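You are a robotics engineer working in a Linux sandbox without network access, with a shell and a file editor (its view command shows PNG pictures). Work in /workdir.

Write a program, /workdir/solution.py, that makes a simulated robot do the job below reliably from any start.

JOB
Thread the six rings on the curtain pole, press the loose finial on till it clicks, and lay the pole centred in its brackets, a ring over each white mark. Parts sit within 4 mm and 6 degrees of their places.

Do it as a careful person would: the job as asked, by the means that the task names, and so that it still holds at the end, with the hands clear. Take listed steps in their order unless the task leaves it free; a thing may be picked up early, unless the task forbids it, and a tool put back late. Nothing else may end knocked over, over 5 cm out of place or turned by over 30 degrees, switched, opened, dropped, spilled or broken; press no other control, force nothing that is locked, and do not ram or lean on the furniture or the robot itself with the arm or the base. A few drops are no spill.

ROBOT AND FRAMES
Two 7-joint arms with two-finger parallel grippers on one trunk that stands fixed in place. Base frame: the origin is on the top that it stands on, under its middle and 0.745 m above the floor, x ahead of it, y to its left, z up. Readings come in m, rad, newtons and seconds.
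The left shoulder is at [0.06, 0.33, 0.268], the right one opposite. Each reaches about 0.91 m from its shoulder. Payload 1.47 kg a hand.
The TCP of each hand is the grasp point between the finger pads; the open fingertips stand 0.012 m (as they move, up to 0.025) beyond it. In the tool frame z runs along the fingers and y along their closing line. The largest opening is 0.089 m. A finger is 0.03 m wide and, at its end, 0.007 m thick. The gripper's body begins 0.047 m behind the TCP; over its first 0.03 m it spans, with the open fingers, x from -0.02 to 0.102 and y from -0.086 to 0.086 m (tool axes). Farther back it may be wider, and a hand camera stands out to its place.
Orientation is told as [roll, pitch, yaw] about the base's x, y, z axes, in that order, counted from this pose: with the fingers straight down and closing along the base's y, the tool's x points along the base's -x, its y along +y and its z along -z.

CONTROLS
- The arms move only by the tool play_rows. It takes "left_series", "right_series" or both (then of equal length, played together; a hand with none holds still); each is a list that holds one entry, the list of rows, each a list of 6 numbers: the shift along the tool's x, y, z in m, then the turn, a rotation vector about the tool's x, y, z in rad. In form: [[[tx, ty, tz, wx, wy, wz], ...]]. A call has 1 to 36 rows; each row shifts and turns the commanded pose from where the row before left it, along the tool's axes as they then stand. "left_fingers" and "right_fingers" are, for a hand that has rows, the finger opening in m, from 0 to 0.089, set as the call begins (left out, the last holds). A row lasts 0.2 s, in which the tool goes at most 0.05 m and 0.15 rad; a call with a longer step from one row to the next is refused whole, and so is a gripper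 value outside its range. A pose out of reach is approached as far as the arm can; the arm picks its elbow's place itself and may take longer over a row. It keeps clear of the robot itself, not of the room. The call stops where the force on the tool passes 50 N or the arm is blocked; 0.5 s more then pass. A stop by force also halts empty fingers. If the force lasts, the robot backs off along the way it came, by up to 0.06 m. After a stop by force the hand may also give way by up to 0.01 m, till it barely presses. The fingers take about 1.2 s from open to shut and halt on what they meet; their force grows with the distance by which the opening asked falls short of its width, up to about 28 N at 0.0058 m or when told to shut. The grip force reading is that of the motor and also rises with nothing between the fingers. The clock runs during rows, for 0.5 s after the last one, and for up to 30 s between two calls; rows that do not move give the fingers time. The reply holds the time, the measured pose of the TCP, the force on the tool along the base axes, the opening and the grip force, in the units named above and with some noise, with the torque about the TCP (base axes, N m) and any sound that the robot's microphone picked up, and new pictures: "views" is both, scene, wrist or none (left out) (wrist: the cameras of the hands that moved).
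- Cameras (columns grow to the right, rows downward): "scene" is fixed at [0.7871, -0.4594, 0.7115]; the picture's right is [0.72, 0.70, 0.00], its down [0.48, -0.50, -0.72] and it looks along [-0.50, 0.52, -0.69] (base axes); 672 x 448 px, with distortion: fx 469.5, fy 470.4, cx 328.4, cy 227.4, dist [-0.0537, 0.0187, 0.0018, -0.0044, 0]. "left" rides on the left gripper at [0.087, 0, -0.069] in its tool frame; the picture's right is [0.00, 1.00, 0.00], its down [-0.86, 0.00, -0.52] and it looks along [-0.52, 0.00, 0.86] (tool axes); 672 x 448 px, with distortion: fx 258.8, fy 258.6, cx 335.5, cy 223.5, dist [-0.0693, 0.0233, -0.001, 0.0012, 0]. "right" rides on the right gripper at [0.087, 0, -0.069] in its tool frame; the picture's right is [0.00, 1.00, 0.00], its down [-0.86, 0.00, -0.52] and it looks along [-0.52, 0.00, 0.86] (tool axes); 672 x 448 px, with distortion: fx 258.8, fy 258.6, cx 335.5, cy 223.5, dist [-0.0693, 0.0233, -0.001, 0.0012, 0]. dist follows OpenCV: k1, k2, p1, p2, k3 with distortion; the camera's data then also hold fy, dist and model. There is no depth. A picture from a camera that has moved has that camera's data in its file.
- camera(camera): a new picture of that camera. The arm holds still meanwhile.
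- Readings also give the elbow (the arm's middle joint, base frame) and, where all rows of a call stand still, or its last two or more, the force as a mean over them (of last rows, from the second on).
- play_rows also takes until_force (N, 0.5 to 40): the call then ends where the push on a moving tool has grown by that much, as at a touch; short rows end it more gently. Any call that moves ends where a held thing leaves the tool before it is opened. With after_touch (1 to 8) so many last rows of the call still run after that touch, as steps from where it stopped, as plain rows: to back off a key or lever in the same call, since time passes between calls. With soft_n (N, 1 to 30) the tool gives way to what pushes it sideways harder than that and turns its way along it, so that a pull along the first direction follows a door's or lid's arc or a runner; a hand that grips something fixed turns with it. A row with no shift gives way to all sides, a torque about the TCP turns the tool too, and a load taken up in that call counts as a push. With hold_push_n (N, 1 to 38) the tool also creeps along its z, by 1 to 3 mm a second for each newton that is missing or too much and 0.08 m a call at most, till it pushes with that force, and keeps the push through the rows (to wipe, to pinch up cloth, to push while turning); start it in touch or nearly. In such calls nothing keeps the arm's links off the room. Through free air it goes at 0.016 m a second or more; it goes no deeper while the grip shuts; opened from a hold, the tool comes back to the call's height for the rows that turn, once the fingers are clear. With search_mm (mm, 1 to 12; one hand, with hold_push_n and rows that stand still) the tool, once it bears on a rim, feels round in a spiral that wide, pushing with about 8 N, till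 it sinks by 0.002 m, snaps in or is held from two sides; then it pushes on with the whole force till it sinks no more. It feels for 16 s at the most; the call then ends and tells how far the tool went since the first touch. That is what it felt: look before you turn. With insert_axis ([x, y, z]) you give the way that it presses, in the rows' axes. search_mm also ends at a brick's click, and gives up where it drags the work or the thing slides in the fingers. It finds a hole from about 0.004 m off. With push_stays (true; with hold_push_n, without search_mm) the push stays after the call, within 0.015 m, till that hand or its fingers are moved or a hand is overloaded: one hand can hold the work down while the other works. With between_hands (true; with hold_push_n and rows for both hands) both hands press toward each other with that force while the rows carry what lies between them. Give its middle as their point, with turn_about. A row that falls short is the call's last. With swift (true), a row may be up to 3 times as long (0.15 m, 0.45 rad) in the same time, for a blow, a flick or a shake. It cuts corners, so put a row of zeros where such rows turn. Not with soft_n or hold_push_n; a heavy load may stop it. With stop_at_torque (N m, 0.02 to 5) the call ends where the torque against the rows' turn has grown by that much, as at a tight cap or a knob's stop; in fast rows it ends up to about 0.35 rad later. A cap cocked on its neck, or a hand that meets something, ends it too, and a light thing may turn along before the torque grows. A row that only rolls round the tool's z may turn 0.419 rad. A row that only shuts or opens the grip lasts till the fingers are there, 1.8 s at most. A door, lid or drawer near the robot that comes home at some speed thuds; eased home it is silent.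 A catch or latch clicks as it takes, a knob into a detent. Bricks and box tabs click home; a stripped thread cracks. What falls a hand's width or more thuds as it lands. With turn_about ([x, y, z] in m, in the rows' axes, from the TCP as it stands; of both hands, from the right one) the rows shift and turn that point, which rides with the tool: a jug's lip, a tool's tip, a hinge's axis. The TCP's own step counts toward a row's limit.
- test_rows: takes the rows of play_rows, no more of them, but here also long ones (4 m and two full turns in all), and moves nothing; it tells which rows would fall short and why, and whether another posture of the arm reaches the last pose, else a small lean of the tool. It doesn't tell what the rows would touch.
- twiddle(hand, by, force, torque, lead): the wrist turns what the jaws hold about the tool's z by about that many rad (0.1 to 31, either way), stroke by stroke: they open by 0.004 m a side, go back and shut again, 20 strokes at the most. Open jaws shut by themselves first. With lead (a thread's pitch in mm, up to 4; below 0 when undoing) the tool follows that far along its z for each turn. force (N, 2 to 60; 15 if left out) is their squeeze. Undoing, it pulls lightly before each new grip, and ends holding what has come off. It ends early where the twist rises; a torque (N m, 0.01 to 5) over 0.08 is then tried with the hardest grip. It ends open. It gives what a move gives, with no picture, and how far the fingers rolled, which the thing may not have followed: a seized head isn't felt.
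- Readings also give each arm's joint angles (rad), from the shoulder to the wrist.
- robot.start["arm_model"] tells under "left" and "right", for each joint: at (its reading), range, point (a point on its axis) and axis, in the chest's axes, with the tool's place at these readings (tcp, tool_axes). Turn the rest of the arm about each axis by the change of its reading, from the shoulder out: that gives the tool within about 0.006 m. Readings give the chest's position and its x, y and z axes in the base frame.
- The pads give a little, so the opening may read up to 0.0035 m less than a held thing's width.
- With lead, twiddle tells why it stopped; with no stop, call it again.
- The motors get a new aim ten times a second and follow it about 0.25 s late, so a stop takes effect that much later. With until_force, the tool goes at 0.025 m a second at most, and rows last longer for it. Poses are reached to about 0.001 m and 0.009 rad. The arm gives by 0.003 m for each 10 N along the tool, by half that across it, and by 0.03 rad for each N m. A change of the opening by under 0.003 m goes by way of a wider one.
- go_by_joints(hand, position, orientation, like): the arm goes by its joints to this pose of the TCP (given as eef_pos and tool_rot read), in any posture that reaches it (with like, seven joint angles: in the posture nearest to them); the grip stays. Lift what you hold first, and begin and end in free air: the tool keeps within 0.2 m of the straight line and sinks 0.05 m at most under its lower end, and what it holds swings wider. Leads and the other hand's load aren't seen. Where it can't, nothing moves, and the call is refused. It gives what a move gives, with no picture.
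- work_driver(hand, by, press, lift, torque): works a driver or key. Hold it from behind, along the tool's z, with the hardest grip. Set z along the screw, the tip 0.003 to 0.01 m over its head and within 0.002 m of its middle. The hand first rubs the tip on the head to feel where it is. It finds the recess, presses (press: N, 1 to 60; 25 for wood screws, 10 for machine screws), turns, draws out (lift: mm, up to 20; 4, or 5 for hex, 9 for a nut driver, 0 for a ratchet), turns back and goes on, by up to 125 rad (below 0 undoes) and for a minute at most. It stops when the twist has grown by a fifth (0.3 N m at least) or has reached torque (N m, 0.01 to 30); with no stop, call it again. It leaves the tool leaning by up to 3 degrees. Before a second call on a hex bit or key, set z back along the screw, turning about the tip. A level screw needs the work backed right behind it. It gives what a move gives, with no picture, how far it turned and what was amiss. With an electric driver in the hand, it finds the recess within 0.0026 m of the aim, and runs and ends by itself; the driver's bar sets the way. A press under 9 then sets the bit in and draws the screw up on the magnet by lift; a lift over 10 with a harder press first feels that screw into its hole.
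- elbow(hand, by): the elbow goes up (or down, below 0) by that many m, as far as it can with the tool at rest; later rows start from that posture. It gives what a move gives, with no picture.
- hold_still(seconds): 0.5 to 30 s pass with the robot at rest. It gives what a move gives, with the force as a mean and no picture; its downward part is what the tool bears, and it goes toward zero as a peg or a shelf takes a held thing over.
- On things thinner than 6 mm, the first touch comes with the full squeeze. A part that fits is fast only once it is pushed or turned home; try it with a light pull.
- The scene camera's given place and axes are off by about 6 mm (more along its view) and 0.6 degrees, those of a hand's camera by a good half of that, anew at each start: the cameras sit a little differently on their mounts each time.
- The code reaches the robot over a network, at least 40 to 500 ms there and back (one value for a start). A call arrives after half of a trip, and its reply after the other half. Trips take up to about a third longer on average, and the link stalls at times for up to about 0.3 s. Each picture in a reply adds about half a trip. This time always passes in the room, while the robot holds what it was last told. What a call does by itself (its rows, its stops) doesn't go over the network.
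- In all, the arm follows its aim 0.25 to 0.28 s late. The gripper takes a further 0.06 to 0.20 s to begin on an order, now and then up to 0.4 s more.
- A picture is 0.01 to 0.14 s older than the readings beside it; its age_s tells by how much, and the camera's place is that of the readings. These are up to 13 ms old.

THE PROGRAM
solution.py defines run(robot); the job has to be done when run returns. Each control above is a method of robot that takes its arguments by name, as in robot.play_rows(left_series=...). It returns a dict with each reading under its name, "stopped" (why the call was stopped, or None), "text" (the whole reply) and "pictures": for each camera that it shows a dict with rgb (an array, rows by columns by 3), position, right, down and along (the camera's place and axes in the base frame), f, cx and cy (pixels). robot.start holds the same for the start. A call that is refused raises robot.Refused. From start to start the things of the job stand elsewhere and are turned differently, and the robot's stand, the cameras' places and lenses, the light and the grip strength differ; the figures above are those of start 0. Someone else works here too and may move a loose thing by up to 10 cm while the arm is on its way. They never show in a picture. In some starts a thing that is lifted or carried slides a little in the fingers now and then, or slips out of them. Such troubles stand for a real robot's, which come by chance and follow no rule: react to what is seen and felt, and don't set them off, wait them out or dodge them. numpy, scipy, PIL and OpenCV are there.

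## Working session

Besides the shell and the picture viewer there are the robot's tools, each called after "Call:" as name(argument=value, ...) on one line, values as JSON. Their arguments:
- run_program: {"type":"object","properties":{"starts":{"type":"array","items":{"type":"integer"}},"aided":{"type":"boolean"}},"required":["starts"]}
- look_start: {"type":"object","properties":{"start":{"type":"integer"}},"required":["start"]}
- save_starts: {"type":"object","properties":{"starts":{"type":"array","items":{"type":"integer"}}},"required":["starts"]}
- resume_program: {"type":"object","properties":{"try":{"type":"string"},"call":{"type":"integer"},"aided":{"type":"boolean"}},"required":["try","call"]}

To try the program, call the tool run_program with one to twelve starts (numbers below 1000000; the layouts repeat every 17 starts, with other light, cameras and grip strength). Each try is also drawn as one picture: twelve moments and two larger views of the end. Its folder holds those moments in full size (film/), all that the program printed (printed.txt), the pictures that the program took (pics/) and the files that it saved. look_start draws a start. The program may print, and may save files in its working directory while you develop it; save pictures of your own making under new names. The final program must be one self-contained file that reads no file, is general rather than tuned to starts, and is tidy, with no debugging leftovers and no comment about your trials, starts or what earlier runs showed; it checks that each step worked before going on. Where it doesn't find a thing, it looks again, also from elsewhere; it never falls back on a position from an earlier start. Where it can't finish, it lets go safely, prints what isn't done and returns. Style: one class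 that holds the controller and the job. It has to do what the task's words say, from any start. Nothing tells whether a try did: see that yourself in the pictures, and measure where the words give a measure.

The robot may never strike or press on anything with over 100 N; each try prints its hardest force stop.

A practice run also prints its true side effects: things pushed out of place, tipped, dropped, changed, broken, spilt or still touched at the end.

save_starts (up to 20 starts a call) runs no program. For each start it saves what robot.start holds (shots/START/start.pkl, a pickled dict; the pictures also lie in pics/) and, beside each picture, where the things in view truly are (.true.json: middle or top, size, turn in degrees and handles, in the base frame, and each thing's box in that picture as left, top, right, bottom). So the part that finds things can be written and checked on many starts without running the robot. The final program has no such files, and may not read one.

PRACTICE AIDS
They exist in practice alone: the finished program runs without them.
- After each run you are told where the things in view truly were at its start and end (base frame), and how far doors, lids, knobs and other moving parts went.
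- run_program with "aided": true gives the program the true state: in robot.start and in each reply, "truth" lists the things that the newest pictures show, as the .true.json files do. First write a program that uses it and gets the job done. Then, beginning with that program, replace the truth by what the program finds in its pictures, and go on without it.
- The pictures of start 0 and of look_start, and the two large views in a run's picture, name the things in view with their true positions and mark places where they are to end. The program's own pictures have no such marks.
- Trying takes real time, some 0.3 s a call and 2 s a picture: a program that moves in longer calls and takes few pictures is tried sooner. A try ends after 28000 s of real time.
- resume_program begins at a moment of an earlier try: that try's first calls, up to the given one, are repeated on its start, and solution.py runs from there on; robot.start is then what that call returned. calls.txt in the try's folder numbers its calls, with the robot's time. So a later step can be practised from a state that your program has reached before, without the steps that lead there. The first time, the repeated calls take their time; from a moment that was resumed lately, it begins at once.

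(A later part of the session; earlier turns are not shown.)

View /workdir/tmp/a.png

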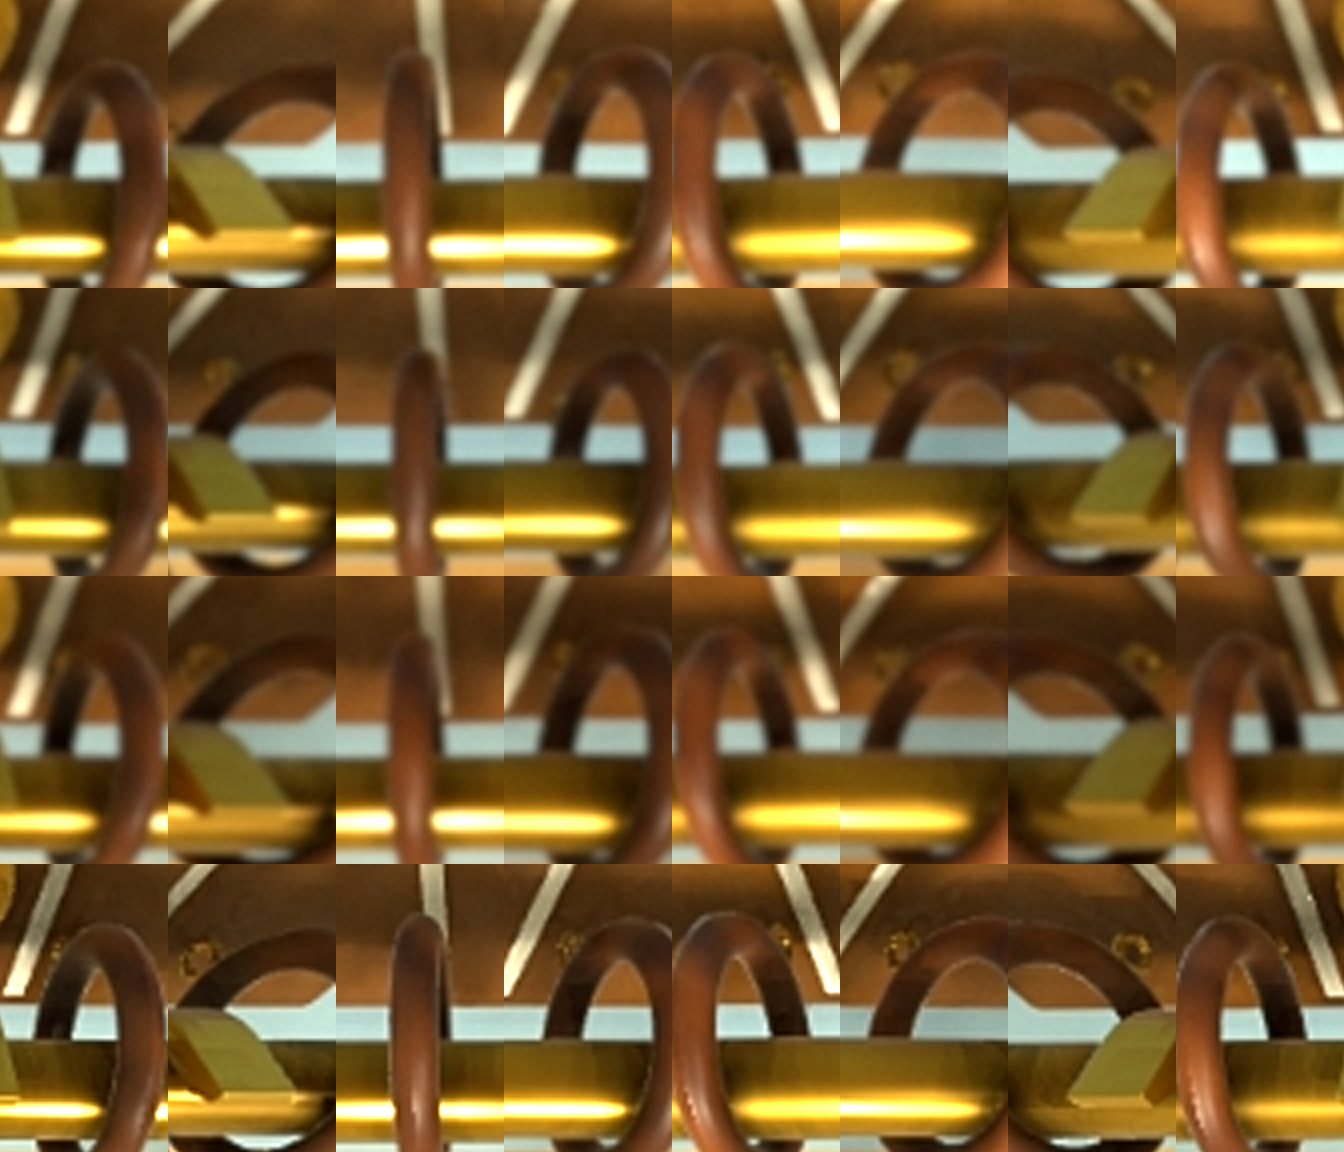

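```bash
cd /workdir && wc -l dev/p1.py dev/p2.py dev/dbg.py dev/mk.py && cat dev/mk.py && sed -n 1,420p dev/p1.py
```

```text
  506 dev/p1.py
  837 dev/p2.py
  105 dev/dbg.py
    9 dev/mk.py
 1457 total
import sys
s=open('dev/p1.py').read()+open('dev/p2.py').read()
open('sol.py','w').write(s)
if len(sys.argv)>1 and sys.argv[1]=='final': open('solution.py','w').write(s)
else:
    d=open('dev/dbg.py').read()
    if len(sys.argv)>1: d=d.replace('RESUME = None','RESUME = %r'%open(sys.argv[1],'rb').read())
    if len(sys.argv)>2: d=d.replace('DROP = {}','DROP = '+sys.argv[2])
    open('solution.py','w').write(s+d)
"""Thread six rings on a curtain pole, press its finial on and lay it centred in its brackets.

The left hand spears the row of rings with the pole and holds it while the right hand presses
the finial on. The right hand then spreads the rings over the marks. All places come from the
wrist cameras, which are first calibrated on the batten's marks. Lengths are in metres.
"""
from collections import Counter
from types import SimpleNamespace

import cv2
import numpy as np
from scipy.spatial.transform import Rotation

X, Y, Z = np.eye(3)
DEG = np.pi / 180

# The robot.
LEFT, RIGHT = 'left', 'right'
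SIDE = {LEFT: 1, RIGHT: -1}
SHOULDERS = {hand: np.array([0.06, 0.33 * side, 0.268]) for hand, side in SIDE.items()}
WRIST = 0.247
DOWN = np.diag([-1.0, 1.0, -1.0])
CAMERA = np.array([0.087, 0.0, -0.069])
OPEN = 0.089
FINGERTIP = 0.025
FINGER = np.array([(x, y, z) for x in (-0.015, 0, 0.015) for y in (0.0, 0.008) for z in (0.024, 0.01, -0.01)])
PALM = np.array([(x, y, -0.047) for x in np.linspace(-0.02, 0.102, 7) for y in np.linspace(-0.06, 0.06, 7)])

# The board and the batten. Places count from the batten's middle. The round parts of a bracket are
# (x, y, z, radius); table, board, batten, ring holders, brackets and rests are blocks (middle, half size).
BOARD_TOP = 0.009
MARK_TOP = 0.0275
MARKS = np.array([-0.175, -0.09, -0.03, 0.03, 0.09, 0.175])
FORK = 0.15
SEAT = 0.075
BRACKET = ([(0.012 * np.cos(a), 0.012 * np.sin(a), 0.03, 0.006) for a in np.arange(12) * 30 * DEG]
           + [(0, 0, z, 0.007) for z in np.arange(0.03, 0.065, 0.005)]
           + [(x, 0, z, 0.006) for x in (-0.009, 0.009) for z in np.arange(0.067, 0.088, 0.005)])
RACK = 0.042 * (np.arange(6) - 2.5)
REST = 0.136
BLOCKS = np.array([(0, 0, 0, 2, 2, 0), (0.05, 0, 0, 0.15, 0.39, BOARD_TOP), (0, 0, 0, 0.03, 0.23, 0.027)]
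                  + [(0.05, 0.33, 0, 0.125, 0.03, 0.03)]
                  + [(0, y, 0, 0.016, 0.016, 0.088) for y in (-FORK, FORK)]
                  + [(REST, y, 0, 0.017, 0.008, 0.036) for y in (-0.13, 0.13)])
ROLLS = np.arange(-180, 180) * DEG

# The parts, as rods (from, to, radius), balls and rims (at, radius) and rings (at) on an axis.
# The pole's axis points from its middle to the tip, the finial's from its ball to its mouth.
TIP, COLLAR, BALL = 0.21, 0.192, 0.231
MOUTH, SOCKET = BALL - COLLAR, TIP - COLLAR
POLE_RADIUS, BALL_RADIUS, RING_RADIUS, TUBE, EYELET = 0.008, 0.017, 0.018, 0.0035, 0.0255
SAG = RING_RADIUS - TUBE - POLE_RADIUS
RING = [('ring', 0)]
BEAD = [('ball', 0, BALL_RADIUS)]
SHAFT = [('rod', -COLLAR, COLLAR, POLE_RADIUS)]
BARE_END = [('rod', COLLAR, TIP - 0.002, POLE_RADIUS), ('rim', TIP, POLE_RADIUS - 0.0005)]
FINIAL = BEAD + [('rod', 0.023, MOUTH - 0.002, 0.0115), ('rim', MOUTH, 0.0113)]
FIXED_END, CAPPED_END = ([('ball', s * BALL, BALL_RADIUS), ('rim', s * COLLAR, 0.0113),
                          ('rod', s * (COLLAR + 0.002), s * (TIP - 0.002), 0.0115)] for s in (-1, 1))

# The patch of table that is searched, as a top view.
CELL = 0.003
GRID = np.stack(np.meshgrid(np.arange(0, 0.8, CELL), np.arange(-0.9, 0.7, CELL), [0], indexing='ij'), -1)[:, :, 0]


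# ---------------------------------------------------------------- geometry

def vec(*values):
    return np.array(values, float)


def norm(v):
    return np.linalg.norm(v, axis=-1)


def unit(v):
    return v / (norm(v)[..., None] + 1e-12)


def turn(rotvec):
    return Rotation.from_rotvec(rotvec).as_matrix()


def angle_of(matrix):
    return Rotation.from_matrix(matrix).magnitude()


def frame(axis, up=None):
    """Axes whose first is the given one and whose third lies toward up."""
    if up is None:
        up = Z if abs(axis[2]) < 0.9 else X
    side = unit(np.cross(up, axis))
    return np.column_stack([axis, side, np.cross(axis, side)])


def circle(axis, count, toward=None, reach=np.pi):
    """Radial and tangential unit vectors round an axis, as far as reach to both sides of a direction."""
    angle = reach * ((np.arange(count)[:, None] + 0.5) * 2 / count - 1)
    _, side, up = frame(axis, toward).T
    return up * np.cos(angle) - side * np.sin(angle), -side * np.cos(angle) - up * np.sin(angle)


def body(origin, axis):
    """The place of a part that is round about one axis."""
    return SimpleNamespace(origin=np.asarray(origin, float), axis=unit(np.asarray(axis, float)))


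def facing(yaw, pitch=0.0):
    """Tool axes for a yaw and a lean of the fingers toward the camera's side, in degrees."""
    return turn(Z * yaw * DEG) @ turn(Y * pitch * DEG) @ DOWN


def yaw_and_lean(hand, position, axes):
    """Split tool axes into a lean and a yaw that is counted within the range of the wrist."""
    _, _, qz, qw = Rotation.from_matrix(axes @ DOWN).as_quat()
    bearing = np.arctan2(*(position - SHOULDERS[hand])[1::-1])
    yaw = bearing + (2 * np.arctan2(qz, qw) - bearing) % (2 * np.pi)
    return yaw, Rotation.from_matrix(turn(-Z * yaw) @ axes @ DOWN).as_rotvec(), yaw - bearing


def elbow_room(hand, position, axes):
    """The shift of the tool away from the shoulder that keeps the elbow from folding back toward the walls."""
    wrist = position - WRIST * axes[:, 2]
    outward = (wrist - SHOULDERS[hand]) * (1, 1, 0)
    least = np.interp(wrist[2], (0.28, 0.4, 0.55), (0.23, 0.31, 0.35)) + 0.04 * (hand == LEFT)
    return unit(outward) * max(least - norm(outward), 0)


# ---------------------------------------------------------------- pictures

def ramp(values, low, high):
    return np.clip((values - low) / (high - low), 0, 1).astype(np.float32)


def thin(image, width):
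    """How far each pixel stands out as part of something narrower than so many pixels."""
    return cv2.morphologyEx(image, cv2.MORPH_TOPHAT, np.ones((width, width), np.uint8))


def make_view(camera, picture, balance=None):
    """A picture with its camera and with maps of how much each pixel looks like brass, wire, ring wood or a mark.

    Colours count from balance, the hue of the blue board, which is read from the picture if it is not given.
    """
    rgb = picture['rgb'].astype(np.float32)
    log = np.log(cv2.GaussianBlur(rgb, (0, 0), 0.6) + 4)
    red, blue = log[..., 0] - log[..., 1], log[..., 2] - log[..., 1]
    if balance is None:
        bright = rgb[..., 1] > np.percentile(rgb[..., 1], 30)
        board = bright & (red < np.percentile(red[bright], 3) + 0.08)
        balance = np.median(red[board]), np.median(blue[board])
    red, blue = red - balance[0], blue - balance[1]
    brass = ramp(-blue - 1.6 * np.maximum(red - 0.4, 0), 0.65, 0.95)
    gleam = cv2.morphologyEx(brass, cv2.MORPH_CLOSE, np.ones((11, 11), np.uint8)) * ramp(rgb[..., 0], 200, 230)
    maps = dict(brass=np.maximum(brass, gleam),
                wire=ramp(thin(-blue, 7), 0.1, 0.55),
                wood=ramp(red + 0.25 * (blue + 0.55), 0.47, 0.62),
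                white=ramp(thin(log[..., 2], 15), 0.3, 1.3))
    return SimpleNamespace(camera=camera, rgb=rgb, maps=maps, balance=balance, eye=vec(*picture['position']),
                           axes=np.column_stack([picture['right'], picture['down'], picture['along']]),
                           focal=vec(picture['f'], picture.get('fy', picture['f'])),
                           centre=vec(picture['cx'], picture['cy']), dist=picture.get('dist', np.zeros(5)))


def remounted(view, error):
    """The view with its camera shifted and turned by six numbers in its own axes."""
    return SimpleNamespace(**{**vars(view), 'eye': view.eye + view.axes @ error[:3],
                              'axes': view.axes @ turn(error[3:])})


def seen_from(view, position, axes):
    """The view with its camera given in the axes of a tool."""
    return SimpleNamespace(**{**vars(view), 'eye': (view.eye - position) @ axes, 'axes': axes.T @ view.axes})


def project(view, points):
    local = (points - view.eye) @ view.axes
    depth = np.maximum(local[..., 2], 1e-3)
    x, y = np.clip(local[..., 0] / depth, -3, 3), np.clip(local[..., 1] / depth, -3, 3)
    k1, k2, p1, p2, k3 = view.dist
    r2 = x * x + y * y
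    gain = np.maximum(1 + r2 * (k1 + r2 * (k2 + r2 * k3)), 0.7)
    return view.centre + view.focal * np.stack([x * gain + 2 * p1 * x * y + p2 * (r2 + 2 * x * x),
                                                y * gain + 2 * p2 * x * y + p1 * (r2 + 2 * y * y)], -1)


def in_picture(view, pixels):
    return np.all((pixels >= 3) & (pixels <= vec(*view.rgb.shape[1::-1]) - 4), -1)


def sample(image, pixels):
    pixels = pixels.astype(np.float32)
    return cv2.remap(image, pixels[..., 0], pixels[..., 1], cv2.INTER_LINEAR)


def without(view, points, radii):
    """The view with balls round these points blanked."""
    keep = np.ones(view.rgb.shape[:2], np.float32)
    for point, radius in zip(points, np.broadcast_to(radii, len(points))):
        if (point - view.eye) @ view.axes[:, 2] > 0.03:
            edge = project(view, point + radius * circle(unit(view.eye - point), 12)[0])
            cv2.fillConvexPoly(keep, np.round(edge).astype(np.int32), 0)
    return SimpleNamespace(**{**vars(view), 'maps': {name: like * keep for name, like in view.maps.items()}})


def match(view, colour, height, inside, outside, step=2):
    """Find a flat pattern of points in the view: its score, middle and heading (within 90 degrees of x)."""
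    top = cv2.GaussianBlur(sample(view.maps[colour], project(view, GRID + height * Z)), (0, 0), 0.6)
    points = np.array(inside + outside) / CELL
    weights = np.r_[np.full(len(inside), 1 / len(inside)), np.full(len(outside), -1 / len(outside))]
    half = int(norm(points).max()) + 1
    best = (-np.inf, None, None)
    for heading in np.arange(-90, 90, step) * DEG:
        kernel = np.zeros((2 * half + 1, 2 * half + 1), np.float32)
        np.add.at(kernel, tuple(np.round(turn(Z * heading)[:2, :2] @ points.T).astype(int) + half), weights)
        scores = cv2.filter2D(top, -1, kernel, borderType=cv2.BORDER_CONSTANT)
        if scores.max() > best[0]:
            best = (scores.max(), GRID[np.unravel_index(scores.argmax(), scores.shape)] + height * Z, heading)
    return best


# ---------------------------------------------------------------- outlines

def outline(eye, centres, tangents, radius):
    """Where a tube through these centres ends as seen from the eye, and the outward normals there."""
    toward = eye - centres
    toward = toward - tangents * (toward * tangents).sum(-1, keepdims=True)
    lean = np.minimum(radius / norm(toward), 1)[..., None]
    normals = unit(toward) * lean + np.cross(tangents, unit(toward)) * np.sqrt(1 - lean ** 2)
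    return centres + radius * normals, normals


def silhouette(eye, origin, axis, shape):
    """Outline points and normals of a shape, of a ring only on its near side. origin may be a stack of places."""
    parts = []
    for kind, at, *size in shape:
        centre = origin[..., None, :] + at * axis
        toward = unit(eye - centre.reshape(-1, 3).mean(0))
        if kind == 'rod':
            steps = np.linspace(0, size[0] - at, int(abs(size[0] - at) / 0.003) + 2)[:, None]
            parts += [outline(eye, centre + steps * axis, sense * axis, size[1]) for sense in (1, -1)]
        elif kind == 'ball':
            parts.append(outline(eye, centre, circle(toward, 48)[1], size[0]))
        elif kind == 'rim':
            radial, tangents = circle(axis, 32)
            parts.append(outline(eye, centre + size[0] * radial, tangents * np.sign((eye - centre) @ axis)[..., None], 0))
        else:
            radial, tangents = circle(axis, 24, toward, 100 * DEG)
            parts += [outline(eye, centre + RING_RADIUS * radial, sense * tangents, TUBE) for sense in (1, -1)]
    return tuple(np.concatenate(part, -2) for part in zip(*parts))


def contrast(views, colour, shape, origins, axis):
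    """For each origin, how much more of the colour lies just inside the shape's outline than just outside."""
    total, count = 0, 0
    for view in views:
        points, normals = silhouette(view.eye, np.reshape(origins, (-1, 3)), axis, shape)
        inner, outer = project(view, points - 0.003 * normals), project(view, points + 0.002 * normals)
        seen = in_picture(view, inner) & in_picture(view, outer)
        total = total + ((sample(view.maps[colour], inner) - sample(view.maps[colour], outer)) * seen).sum(1)
        count = count + seen.sum(1)
    return total / np.sqrt(np.maximum(count, 1) * max(count.max(), 0.3 * points.shape[1]))


def best_place(views, colour, shape, origins, axes):
    """The body with the highest contrast among these origins and axes, and that contrast."""
    origins = np.reshape(origins, (-1, 3))
    scores = np.array([contrast(views, colour, shape, origins, axis) for axis in axes])
    i, k = np.unravel_index(scores.argmax(), scores.shape)
    return body(origins[k], axes[i]), scores[i, k]


def best_of(finds):
    """Of several pairs of a thing and its score, the best."""
    return max(finds, key=lambda find: find[1])


def find_edges(view, pixels, normals, colour, span):
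    """Along each normal, the offset of the edge where the colour ends, and how sure it is."""
    steps = np.arange(-span - 2, span + 2.01, 0.5)
    at = pixels[:, None] + steps[:, None] * normals[:, None]
    rgb, like = sample(view.rgb, at), sample(view.maps[colour], at)
    slope = norm(rgb[:, 2:] - rgb[:, :-2])
    slope = (slope[:, :-2] + 2 * slope[:, 1:-1] + slope[:, 2:]) / 4
    fall, steps = np.maximum(like[:, :-8] - like[:, 8:], 0), steps[4:-4]
    best = (np.sqrt(slope[:, 2:-2]) * fall * np.exp(-0.5 * (steps / span) ** 2)).argmax(1)
    rows = np.arange(len(pixels))
    peak = slope[rows[:, None], best[:, None] + np.arange(5)]
    peak = np.maximum(peak - 0.5 * peak.max(1, keepdims=True), 0) + 1e-6
    offsets = steps[best] + peak @ np.linspace(-1, 1, 5) / peak.sum(1)
    return offsets, ramp(fall[rows, best], 0.2, 0.6) * in_picture(view, pixels)


def adjust(outlines, sigma, colour, spans):
    """Fit corrections x, each expected within its sigma, so that outlines(x) lie on edges of the colour.

    outlines(x) lists (view, points, normals). Returns x and the share of points in sight that met an edge.
    """
    def pixels(scaled):
        return np.vstack([project(view, points) for view, points, _ in outlines(scaled * sigma)])

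    sigma = np.asarray(sigma, float)
    x, ones = np.zeros(len(sigma)), np.eye(len(sigma))
    for span in spans:
        edges, normals, in_sight = [], [], 0
        for view, points, planes in outlines(x * sigma):
            at = project(view, points)
            normals.append(unit((planes @ view.axes)[:, :2]))
            edges.append(find_edges(view, at, normals[-1], colour, span))
            in_sight += in_picture(view, at).sum()
        (offsets, sure), normals, base = np.hstack(edges), np.vstack(normals), pixels(x)
        slopes = np.column_stack([((pixels(x + 1e-3 * one) - base) * normals).sum(1) / 1e-3 for one in ones])
        step = np.zeros(len(x))
        for scale in np.geomspace(2 * span, max(1.0, span / 4), 6):
            weighted = slopes.T * sure / (1 + ((offsets - slopes @ step) / scale) ** 2) ** 2
            step = np.linalg.solve(weighted @ slopes + ones, weighted @ offsets - x)
        x += step
    return x * sigma, ((sure > 0.3) & (np.abs(offsets - slopes @ step) < 1.2)).sum() / max(in_sight, 20)


def refine(views, colour, shape, guess, shift, tilt, spans, axes=None):
    """Fit a body's outline. shift (along these axes) and tilt (sideways, up) say how far off the guess may be."""
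    own = frame(guess.axis, None if axes is None else axes[:, 2])
    axes = own if axes is None else axes
    inset = 0.0005 if colour == 'brass' else 0.0

    def placed(x):
        return body(guess.origin + axes @ x[:3], guess.axis + own[:, 1:] @ x[3:5])

    def outlines(x):
        part = placed(x)
        found = [(view, *silhouette(view.eye, part.origin, part.axis, shape)) for view in views]
        return [(view, points - (inset + x[5]) * normals, normals) for view, points, normals in found]

    x, support = adjust(outlines, [*np.broadcast_to(shift, 3), *np.broadcast_to(tilt, 2), 0.0002], colour, spans)
    return placed(x), support


# ---------------------------------------------------------------- the things of the job

def see_batten(view):
    """The batten's rough middle and heading, from its marks."""
    across = np.linspace(-0.02, 0.02, 5)
    score, middle, heading = match(view, 'white', MARK_TOP, [(x, y) for y in MARKS for x in across],
                                   [(x, y + d) for y in MARKS for x in across for d in (-0.012, 0.012)])
    return vec(*middle[:2], heading) if score > 0.25 else None


def fit_batten(views, batten, spans, calibrate=()):
    """Refine the batten's x, y and heading, and with them the mounts of the cameras that are named."""
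    edge = [(x, 0.002 * s, -s, 0) for s in (1, -1) for x in np.linspace(-0.021, 0.021, 8)]
    edge += [(0.025 * s, y, 0, s) for s in (1, -1) for y in (-0.0004, 0, 0.0004)]
    points = np.array([(x, y + mark, MARK_TOP) for mark in MARKS for x, y, _, _ in edge])
    tangents = np.array([(tx, ty, 0) for _ in MARKS for _, _, tx, ty in edge], float)

    def mounts(x):
        return dict(zip(calibrate, x[3:].reshape(-1, 6)))

    def outlines(x):
        axes = turn(Z * (batten[2] + x[2]))
        placed = points @ axes.T + vec(*(batten[:2] + x[:2]), 0)
        seen = [remounted(view, mounts(x).get(view.camera, np.zeros(6))) for view in views]
        return [(view, *outline(view.eye, placed, tangents @ axes.T, 0.0)) for view in seen]

    x, support = adjust(outlines, [0.01, 0.01, 0.03] + ([0.003] * 3 + [0.008] * 3) * len(calibrate), 'white', spans)
    return batten + x[:3], mounts(x), support


def see_rack(view):
    """The rough place of the row of rings."""
    across = np.linspace(-0.012, 0.012, 5)
    score, middle, heading = match(view, 'wood', BOARD_TOP + 1.8 * RING_RADIUS, [(x, y) for x in RACK for y in across],
                                   [(x + d, y) for x in RACK for y in across for d in (-0.021, 0.021)], 3)
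    return body((*middle[:2], BOARD_TOP + RING_RADIUS + TUBE), turn(Z * heading) @ X) if score > 0.25 else None


def fit_rack(views, guess):
    """The row of standing rings, and how many of them are seen in it."""
    shape = [('ring', at) for at in RACK]
    steps = np.arange(-0.012, 0.0121, 0.002)
    rack, _ = best_place(views, 'wood', shape, [guess.origin + (x, y, 0) for x in steps for y in steps], [guess.axis])
    rack, _ = refine(views, 'wood', shape, rack, (0.003, 0.003, 1e-5), (0.03, 1e-5), (4, 3, 2))
    return rack, contrast(views, 'wood', RING, rack.origin + RACK[:, None] * rack.axis, rack.axis)


def see_pole(view, height):
    """The pole's rough middle and line."""
    along = np.arange(-0.21, 0.211, 0.01)
    score, middle, heading = match(view, 'brass', height, [(0, y) for y in along],
                                   [(x, y) for y in along for x in (-0.024, 0.024)])
    return body(middle, turn(Z * heading) @ Y) if score > 0.3 else None


def fit_pole(views, guess, far_end):
    """The pole near a rough line: first two stretches of its shaft, then its ends. None if it isn't there."""
    side = frame(guess.axis)[:, 1]
    stretches = []
    for at in (-0.11, 0.11):
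        origins = [(guess.origin + at * guess.axis + x * side) * (1, 1, 0) + z * Z
                   for x in np.arange(-0.051, 0.052, 0.003) for z in np.arange(0.014, 0.11, 0.003)]
        stretches.append(best_place(views, 'brass', [('rod', -0.05, 0.05, POLE_RADIUS)], origins, [guess.axis])[0])
    line = body((stretches[0].origin + stretches[1].origin) / 2, stretches[1].origin - stretches[0].origin)
    line, _ = refine(views, 'brass', SHAFT, line, (1e-5, 0.005, 0.005), 0.05, (8, 4, 2))
    origins = line.origin + np.arange(-0.1, 0.1, 0.002)[:, None] * line.axis
    senses = (1,) if far_end is CAPPED_END else (1, -1)
    pole, score = best_place(views, 'brass', FIXED_END + far_end, origins, [s * line.axis for s in senses])
    pole, support = refine(views, 'brass', SHAFT + FIXED_END + far_end, pole, 0.003, 0.02, (4, 2, 2))
    pole.score, pole.support = score, support
    return pole if score > 0.25 and support > 0.4 else None


def fit_held_pole(views, guess, far_end, pivot):
    """The pole in a hand, in which it may have slid, or tipped about the pivot, and how much of it is seen there."""
    def refined(start, doubt):
        pole, support = refine(views, 'brass', shape, start, 0.005, 0.05, (10, 6, 3, 2, 2))
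        return pole, support - doubt

    shape = SHAFT + FIXED_END + far_end
    tips = (turn(pivot.axis * angle * DEG) for angle in np.arange(-24, 24.1, 1.5))
    tipped, _ = best_of(best_place(views, 'brass', shape, pivot.origin + tip @ (guess.origin - pivot.origin),
```

```bash
cd /workdir && sed -n 420,506p dev/p1.py && sed -n 1,330p dev/p2.py
```

```text
    tipped, _ = best_of(best_place(views, 'brass', shape, pivot.origin + tip @ (guess.origin - pivot.origin),
                                   [tip @ guess.axis]) for tip in tips)
    return best_of([refined(guess, 0), refined(tipped, 0.01)])


def tube_of(ring, toward=None, reach=np.pi):
    """Points in a ring's wood."""
    return ring.origin + RING_RADIUS * circle(ring.axis, 48, toward, reach)[0]


def fit_rings(views, pole):
    """The rings on the pole, from its fixed finial to its tip. Each is sought in what the others leave unexplained."""
    places = np.arange(-COLLAR, TIP, 0.0015)
    origins = pole.origin + places[:, None] * pole.axis
    origins[:, 2] = np.maximum(origins[:, 2] - SAG, BOARD_TOP + RING_RADIUS + TUBE)
    axes = [turn(Z * skew * DEG) @ pole.axis for skew in (0, -15, 15, -30, 30)]
    rings, rest, free = [], views, np.ones(len(places), bool)
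    for _ in MARKS:
        guess, score = best_place(rest, 'wood', RING, origins[free], axes)
        if score < 0.15:
            break
        ring, _ = refine(views, 'wood', RING, guess, (0.003, 0.001, 0.001), 0.2, (4, 3, 2, 2))
        ring.place, ring.score = (ring.origin - pole.origin) @ pole.axis, score
        rings.append(ring)
        free &= np.abs(places - ring.place) > 1.7 * TUBE
        rest = [without(view, tube_of(ring, unit(view.eye - ring.origin), 100 * DEG), TUBE + 0.001) for view in rest]
    return sorted(rings, key=lambda ring: ring.place)


def eyelet_scores(views, ring):
    """For each of the ROLLS of a ring from hanging with its eyelet down, how clearly the eyelet is seen there."""
    _, side, up = frame(ring.axis).T
    centres = ring.origin + EYELET * (np.sin(ROLLS)[:, None] * side - np.cos(ROLLS)[:, None] * up)
    radial = circle(ring.axis, 16)[0]
    scores = 0
    for view in views:
        wire, beside = (sample(view.maps['wire'], project(view, centres[:, None] + radius * radial)).mean(1)
                        for radius in (0.0033, 0.0065))
        scores = scores + np.maximum(wire - beside, 0)
    return scores


def fit_eyelets(views, rings):
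    """Give each ring its roll, which is sought near the roll that they have in common."""
    views = [without(view, np.vstack([tube_of(ring) for ring in rings]), TUBE + 0.0003) for view in views]
    scores = np.array([eyelet_scores(views, ring) for ring in rings])
    common = ROLLS[scores.sum(0).argmax()]
    for ring, own in zip(rings, scores * (np.cos(ROLLS - common) > np.cos(40 * DEG))):
        ring.roll = ROLLS[own.argmax()] if own.max() > 0.25 else common
        ring.roll_score = own.max()


def see_finial(view):
    """The rough place of the most compact patch of brass."""
    radial = circle(Z, 12)[0][:, :2]
    score, middle, _ = match(view, 'brass', 0.04, [p for r in (0.005, 0.012) for p in r * radial],
                             list(0.034 * radial), 180)
    return middle if score > 0.35 else None


def fit_finial(views, guess):
    """The finial, standing or lying, near a rough place."""
    steps = np.arange(-0.045, 0.046, 0.003)
    origins = [(guess[0] + x, guess[1] + y, z) for x in steps for y in steps for z in np.arange(0.017, 0.07, 0.004)]
    ball, score = best_place(views, 'brass', BEAD, origins, [Z])
    ball, _ = refine(views, 'brass', BEAD, ball, 0.004, 1e-5, (5, 3, 2))
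    if ball.origin[2] > MOUTH - 0.004:
        axes, tilt = [-Z], 1e-5
    else:
        axes, tilt = [unit(way - dip * Z) for way in circle(Z, 60)[0] for dip in (0.15, 0.4, -0.1)], 0.1
    finial, _ = best_place(views, 'brass', FINIAL[1:], ball.origin, axes)
    finial, support = refine(views, 'brass', FINIAL, finial, 0.002, tilt, (4, 2, 2))
    finial.score, finial.support = score, support
    return finial if score > 0.45 else None


def fit_held_finial(own, others, guess):
    """The finial in a hand, from its own camera, in which only the background changes, and from other views."""
    view = SimpleNamespace(**{**vars(own[0]), 'maps': {'brass': np.minimum(*(seen.maps['brass'] for seen in own))}})
    views, steps = [view] + others, np.arange(-0.008, 0.0081, 0.002)
    ball, _ = best_place(views, 'brass', BEAD, [guess.origin + (x, 0, z) for x in steps for z in steps], [Z])
    tilts = np.tan(np.arange(-52, 53, 4) * DEG)
    finial, _ = best_place(views, 'brass', FINIAL[1:], ball.origin,
                           [unit(frame(guess.axis) @ (1, side, up)) for side in tilts for up in tilts])
    finial, support = refine(views, 'brass', FINIAL, finial, 0.002, 0.1, (6, 4, 3, 2, 2))
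    finial.support = support
    return finial if support > 0.25 else None


def ring_aims(places, shift):
    """The places on the pole nearest to the marks that the rings can slide to while it lies shifted so."""
    stops = vec(-COLLAR - 0.003, -FORK - shift, FORK - shift, COLLAR + 0.003)
    bays = np.searchsorted(stops[1:3], places)
    aims = np.clip(MARKS, stops[bays] + 0.013, stops[bays + 1] - 0.013)
    for bay in range(3):
        group = np.flatnonzero(bays == bay)
        for k in group[1:]:
            aims[k] = max(aims[k], aims[k - 1] + 0.025)
        for n, k in enumerate(group[::-1]):
            aims[k] = min(aims[k], stops[bay + 1] - 0.013 - 0.025 * n)
    return aims


def strays(places):
    """Which rings would be on the wrong side of a bracket, or on one, if the pole lay centred."""
    beyond = (np.abs(places) - FORK) * np.where(np.abs(MARKS) > FORK, 1, -1)
    return (beyond < 0.011) | ((np.abs(MARKS) > FORK) & (places * MARKS < 0))


def choose_shift(places, failed):
    """How far off centre to lay the pole: not at all once every ring is on its own side of the brackets."""
    def cost(shift):
        room = np.abs(np.abs(places + shift) - FORK).min()
        crowding = 1000 * max(0.0115 - room, 0) + 100 * max(0.015 - room, 0)
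        doubt = 0.6 * sum(abs(shift - other) < 0.01 for other in failed)
        if strays(places).any():
            return crowding + doubt + strays(ring_aims(places, shift)).sum() - 5 * abs(shift)
        return crowding + doubt + 110 * abs(shift)

    return min(np.arange(-32, 33) / 1000, key=cost)


def stroke(axes, about, angle):
    """Tool axes at the start and end of a turn by that angle, which lies mostly on its positive side."""
    return [turn(about * (0.2 * abs(angle) + part * angle)) @ axes for part in (-0.5, 0.5)]


# ---------------------------------------------------------------- the robot at work

class CurtainPoleJob:
    """The controller and the job. A step that goes wrong raises RuntimeError and is tried again."""

    def __init__(self, robot):
        self.robot = robot
        self.readings = dict(robot.start)
        self.mounts = {}
        self.balances = {}
        self.batten = None
        self.held = {LEFT: None, RIGHT: None}
        self.rack = None
        self.pole = None
        self.finial = None
        self.finial_grip = None
        self.ring_places = None
        self.bank = 0.0
        self.failed_shifts = []
        self.clicked = False
        self.capped = False
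        self.laid = False
        self.rollings = 0
        self.ring_passes = 0
        self.setbacks = Counter()

    # ------------------------------------------------------------ moving

    def call(self, control, **arguments):
        """Use a control, keep its readings, follow what the hands hold and notice what has left them."""
        try:
            reply = getattr(self.robot, control)(**arguments)
        except self.robot.Refused as refusal:
            raise RuntimeError(f'the robot refused a move ({refusal})') from refusal
        self.readings.update(reply)
        self.clicked |= 'snap' in reply['text'] or 'click' in reply['text']
        for hand, part in self.held.items():
            if part and self.readings[hand + '_width'] < 0.6 * part.width:
                self.held[hand] = None
                raise RuntimeError(f'the {hand} hand lost what it held')
        if self.held[LEFT]:
            self.pole = self.where_held(LEFT)
        if self.held[RIGHT]:
            self.finial = self.where_held(RIGHT)
        return reply

    def pose(self, hand):
        axes = Rotation.from_euler('xyz', self.readings[hand + '_tool_rot']).as_matrix() @ DOWN
        return vec(*self.readings[hand + '_eef_pos']), axes

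    def at(self, x, y, z):
        """A place given from the batten's middle: ahead, to the left, and above the table."""
        return vec(*self.batten[:2], 0) + self.heading() @ vec(x, y, z)

    def place_of(self, points):
        return (points - self.at(0, 0, 0)) @ self.heading()

    def heading(self):
        return turn(Z * self.batten[2])

    def way(self, hand, goal, axes, point):
        """The straight way of a point of the tool, turning as the wrist allows: length, angle and poses along it."""
        position, start_axes = self.pose(hand)
        start = position + start_axes @ point
        yaw0, lean0, _ = yaw_and_lean(hand, position, start_axes)
        yaw1, lean1, _ = yaw_and_lean(hand, goal - axes @ point, axes)
        swing = abs(yaw1 - yaw0) + norm(lean1 - lean0)

        def pose_at(part):
            turned = turn(Z * (yaw0 + part * (yaw1 - yaw0))) @ turn(lean0 + part * (lean1 - lean0)) @ DOWN
            return start + part * (goal - start) - turned @ point, turned

        return norm(goal - start) + swing * norm(point), swing, pose_at

    def rows_to(self, hand, goal, axes, point, step):
        length, swing, pose_at = self.way(hand, goal, axes, point)
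        count = int(max(length / step, swing / min(0.14, 0.03 + 3 * step))) + 1
        poses = [self.pose(hand)] + [pose_at((k + 1) / count) for k in range(count)]
        return [[*((there - here) @ now).tolist(), *Rotation.from_matrix(now.T @ then).as_rotvec().tolist()]
                for (here, now), (there, then) in zip(poses, poses[1:])] + [[0.0] * 6]

    def miss(self, hand, goal, axes, point):
        position, now = self.pose(hand)
        return norm(position + now @ point - goal) + 0.15 * angle_of(now.T @ axes)

    def play(self, hand, rows, **options):
        """Play any number of rows. Returns False where something felt in the hand ended them."""
        for first in range(0, len(rows), 36):
            stop = self.call('play_rows', **{hand + '_series': [rows[first:first + 36]]}, **options)['stopped']
            if stop and ('as was asked' in stop or 'left the tool' in stop):
                return False
            if stop:
                raise RuntimeError(f'the {hand} arm was stopped ({stop})')
        return True

    def raise_elbow(self, hand):
        """Put the elbow back up where it has swung out to one side."""
        position, axes = self.pose(hand)
        across = unit(np.cross(Z, position - WRIST * axes[:, 2] - SHOULDERS[hand]))
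        if abs((self.readings[hand + '_elbow'] - SHOULDERS[hand]) @ across) > 0.035:
            self.call('elbow', hand=hand, by=0.2)

    def cruise(self, hand, goal, axes, point, step, options):
        """Cover all but the last stretch of a long way, keeping the elbow up and in front."""
        for _ in range(8):
            length, swing, pose_at = self.way(hand, goal, axes, point)
            stretches = np.ceil(max(length / 0.22, swing / 1.0))
            if length > 0.1 or swing > 0.5:
                self.raise_elbow(hand)
            if stretches < 2:
                return
            position, turned = pose_at(1 / stretches)
            position = position + elbow_room(hand, position, turned)
            self.play(hand, self.rows_to(hand, position, turned, 0 * Z, step)[:-1], **options)

    def move(self, hand, goal, axes=None, point=0 * Z, step=0.045, touch=None, fingers=None, exact=False, strict=True):
        """Take a point of the tool to the goal. Returns False where a touch of that many newtons ended the move.

        One reading may be noise, so a touch counts once it is felt again at the same place.
        """
        axes = self.pose(hand)[1] if axes is None else axes
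        options = {} if fingers is None else {hand + '_fingers': fingers}
        if touch:
            options['until_force'] = touch
        elif step > 0.02:
            self.cruise(hand, goal, axes, point, step, options)
        touches = []
        for _ in range(3 if exact else 1):
            while not self.play(hand, self.rows_to(hand, goal, axes, point, step), **options):
                touches.append(self.pose(hand)[0])
                if len(touches) > 3 or (len(touches) > 1 and norm(touches[-1] - touches[-2]) < 0.0025):
                    return False
            if touches or self.miss(hand, goal, axes, point) < 0.0005:
                break
        if strict and self.miss(hand, goal, axes, point) > 0.02:
            raise RuntimeError(f'the {hand} arm fell short')
        return True

    def shift(self, hand, by, **options):
        return self.move(hand, self.pose(hand)[0] + by, **options)

    def rise(self, hand, step):
        """Lift the hand from among the things."""
        position, axes = self.pose(hand)
        if position[2] < 0.125:
            above = position * (1, 1, 0) + 0.15 * Z
            self.move(hand, above + elbow_room(hand, above, axes), step=step, strict=False)

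    def travel(self, hand, goal, axes, point=0 * Z, **options):
        self.rise(hand, 0.02)
        return self.move(hand, goal, axes, point, **options)

    def park(self, hand):
        """Take a hand out of the other one's way; a pole with rings goes low over the empty ring holders."""
        if hand == RIGHT or not self.held[LEFT]:
            place = self.at(0.1, -0.42, 0.25) if hand == RIGHT else self.at(0.54 - self.batten[0], 0.42, 0.23)
            self.travel(hand, place, facing(180), strict=False, step=0.03 if self.held[hand] else 0.045)
        elif self.ring_places is not None and not self.over_holders():
            self.hold_pole_across()
            self.hold_pole_across(0.33, 0.09)

    def set_fingers(self, hand, opening):
        self.call('play_rows', **{hand + '_series': [[[0.0] * 6]], hand + '_fingers': opening})
        return self.readings[hand + '_width']

    def release(self, hand, opening):
        """Open the fingers and draw them back."""
        self.held[hand] = None
        self.set_fingers(hand, opening)
        self.shift(hand, -0.06 * self.pose(hand)[1][:, 2], step=0.02)

    def note_held(self, hand, part):
        """Keep a part's place in the axes of the hand that holds it."""
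        position, axes = self.pose(hand)
        self.held[hand] = body((part.origin - position) @ axes, part.axis @ axes)
        self.held[hand].width = self.readings[hand + '_width']

    def where_held(self, hand):
        position, axes = self.pose(hand)
        return body(position + axes @ self.held[hand].origin, axes @ self.held[hand].axis)

    # ------------------------------------------------------------ looking

    def look(self, camera):
        view = make_view(camera, self.call('camera', camera=camera)['pictures'][camera], self.balances.get(camera))
        return remounted(view, self.mounts.get(camera, np.zeros(6)))

    def look_from(self, hand, eye, axes):
        eye = eye + elbow_room(hand, eye - axes @ CAMERA, axes)
        self.travel(hand, eye, axes, CAMERA, strict=False, fingers=None if self.held[hand] else OPEN)
        return self.look(hand)

    def look_over(self, hand, eye, yaw=180, pitch=0):
        """A picture from a place and at a yaw that count from the batten."""
        return self.look_from(hand, self.at(*eye), self.heading() @ facing(yaw, pitch))

    def search(self, hand, near=None):
        """Overviews from one place after another, the first above where the thing should be."""
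        if near is not None:
            yield self.look_from(hand, vec(near[0] + 0.08, near[1], 0.32), facing(180))
        for x, y in ((0.16, 0.3), (0.16, 0.0), (0.04, 0.4), (0.02, 0.1), (0.12, -0.15)):
            yield self.look_over(hand, (x, SIDE[hand] * y, 0.36))
        yield self.look('scene')

    def find_batten(self):
        for x, y in ((0.46, -0.12), (0.52, -0.28), (0.5, 0.02), (0.38, -0.12), (0.6, -0.15)):
            view = self.look_from(RIGHT, vec(x, y, 0.38), facing(180))
            guess = see_batten(view)
            if guess is not None:
                batten, _, support = fit_batten([view], guess, (8, 5, 3, 2))
                if support > 0.4:
                    self.batten, self.balances[RIGHT] = batten, view.balance
                    return
        raise RuntimeError('the batten was not found')

    def check_batten(self, views):
        """Follow the batten, which is loose, in pictures that show most of its marks."""
        batten, _, support = fit_batten(views, self.batten, (6, 3, 2))
        if support < 0.35:
            self.park(LEFT)
            self.find_batten()
            raise RuntimeError('the batten was no longer where it had been')
        self.batten = batten

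    def survey(self):
        """Turn both hands to the middle of their range, find the batten and calibrate the cameras on its marks."""
        for hand, position in ((RIGHT, [0.38, -0.5, 0.28]), (LEFT, [0.42, 0.25, 0.28])):
            self.call('go_by_joints', hand=hand, position=position, orientation=[0.0, 0.0, np.pi],
                      like=[0, 0, 0, 2.1, 0, 1.2, 0])
        self.find_batten()
        views = []
        for hand in (RIGHT, LEFT):
            views.append(self.look_over(hand, (0.05, 0, 0.3)))
            self.balances[hand] = views[-1].balance
            views += [self.look_over(hand, (0.01, -0.12, 0.23), 90), self.look_over(hand, (0.14, 0, 0.22), 180, -20),
                      self.look_over(hand, (0.01, 0.12, 0.23), 270)]
            self.park(hand)
        batten, mounts, support = fit_batten(views, self.batten, (10, 10, 6, 4, 2, 2), (LEFT, RIGHT))
        if support < 0.5:
            raise RuntimeError('the cameras could not be calibrated')
        self.batten, self.mounts = batten, mounts

    def find_rack(self):
        """Find the row of six standing rings. Its axis is made to point to the robot."""
        for view in self.search(LEFT, self.at(0.1, 0.3, 0)):
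            guess = see_rack(view)
            if guess is None:
                continue
            views = [self.look_from(LEFT, guess.origin + eye, facing(yaw))
                     for eye, yaw in (((0.0, 0.0, 0.2), 270), ((0.14, -0.02, 0.2), 180))]
            rack, scores = fit_rack(views, guess)
            if scores.min() > 0.2:
                self.rack = body(rack.origin, -rack.axis)
                self.dbg = scores
                return
        raise RuntimeError('six rings standing in a row were not found')

    def far_end(self):
        return CAPPED_END if self.capped else BARE_END

    def find_pole(self):
        """Find the pole wherever it lies. Returns the pictures that it was measured in."""
        for view in self.search(LEFT, self.at(0.1, 0, 0) if self.pole is None else self.pole.origin):
            guess = see_pole(view, 0.04)
            if guess is None:
                continue
            yaw = np.degrees(np.arctan2(-guess.axis[0], guess.axis[1]))
            axes, ahead = facing(180 + yaw), turn(Z * yaw * DEG) @ X
            middle = guess.origin * (1, 1, 0) + 0.03 * guess.axis
            views = [self.look_from(LEFT, middle + x * ahead + z * Z, axes) for x, z in ((0.11, 0.27), (0.0, 0.31))]
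            pole = fit_pole(views, guess, self.far_end())
            if pole:
                self.pole = pole
                return views
        raise RuntimeError('the pole was not found')

    def find_rings(self, views):
        rings = fit_rings(views, self.pole)
        if len(rings) < len(MARKS):
            raise RuntimeError(f'only {len(rings)} rings were seen on the pole')
        self.ring_places = np.array([ring.place for ring in rings])
        return rings

    def loose_brass(self, view, margin):
        """The view without the brass of the brackets and the pole, and a margin round them."""
        places = np.arange(-BALL, BALL if self.capped else TIP, 0.004)
        radii = np.select([np.abs(places) > TIP + 0.012, np.abs(places) > COLLAR], [BALL_RADIUS, 0.012], POLE_RADIUS)
        view = without(view, self.pole.origin + places[:, None] * self.pole.axis, radii + margin)
        parts = np.array([(x, fork + y, z, radius) for fork in (-FORK, FORK) for x, y, z, radius in BRACKET])
        return without(view, np.array([self.at(*part[:3]) for part in parts]), parts[:, 3] + margin)
```

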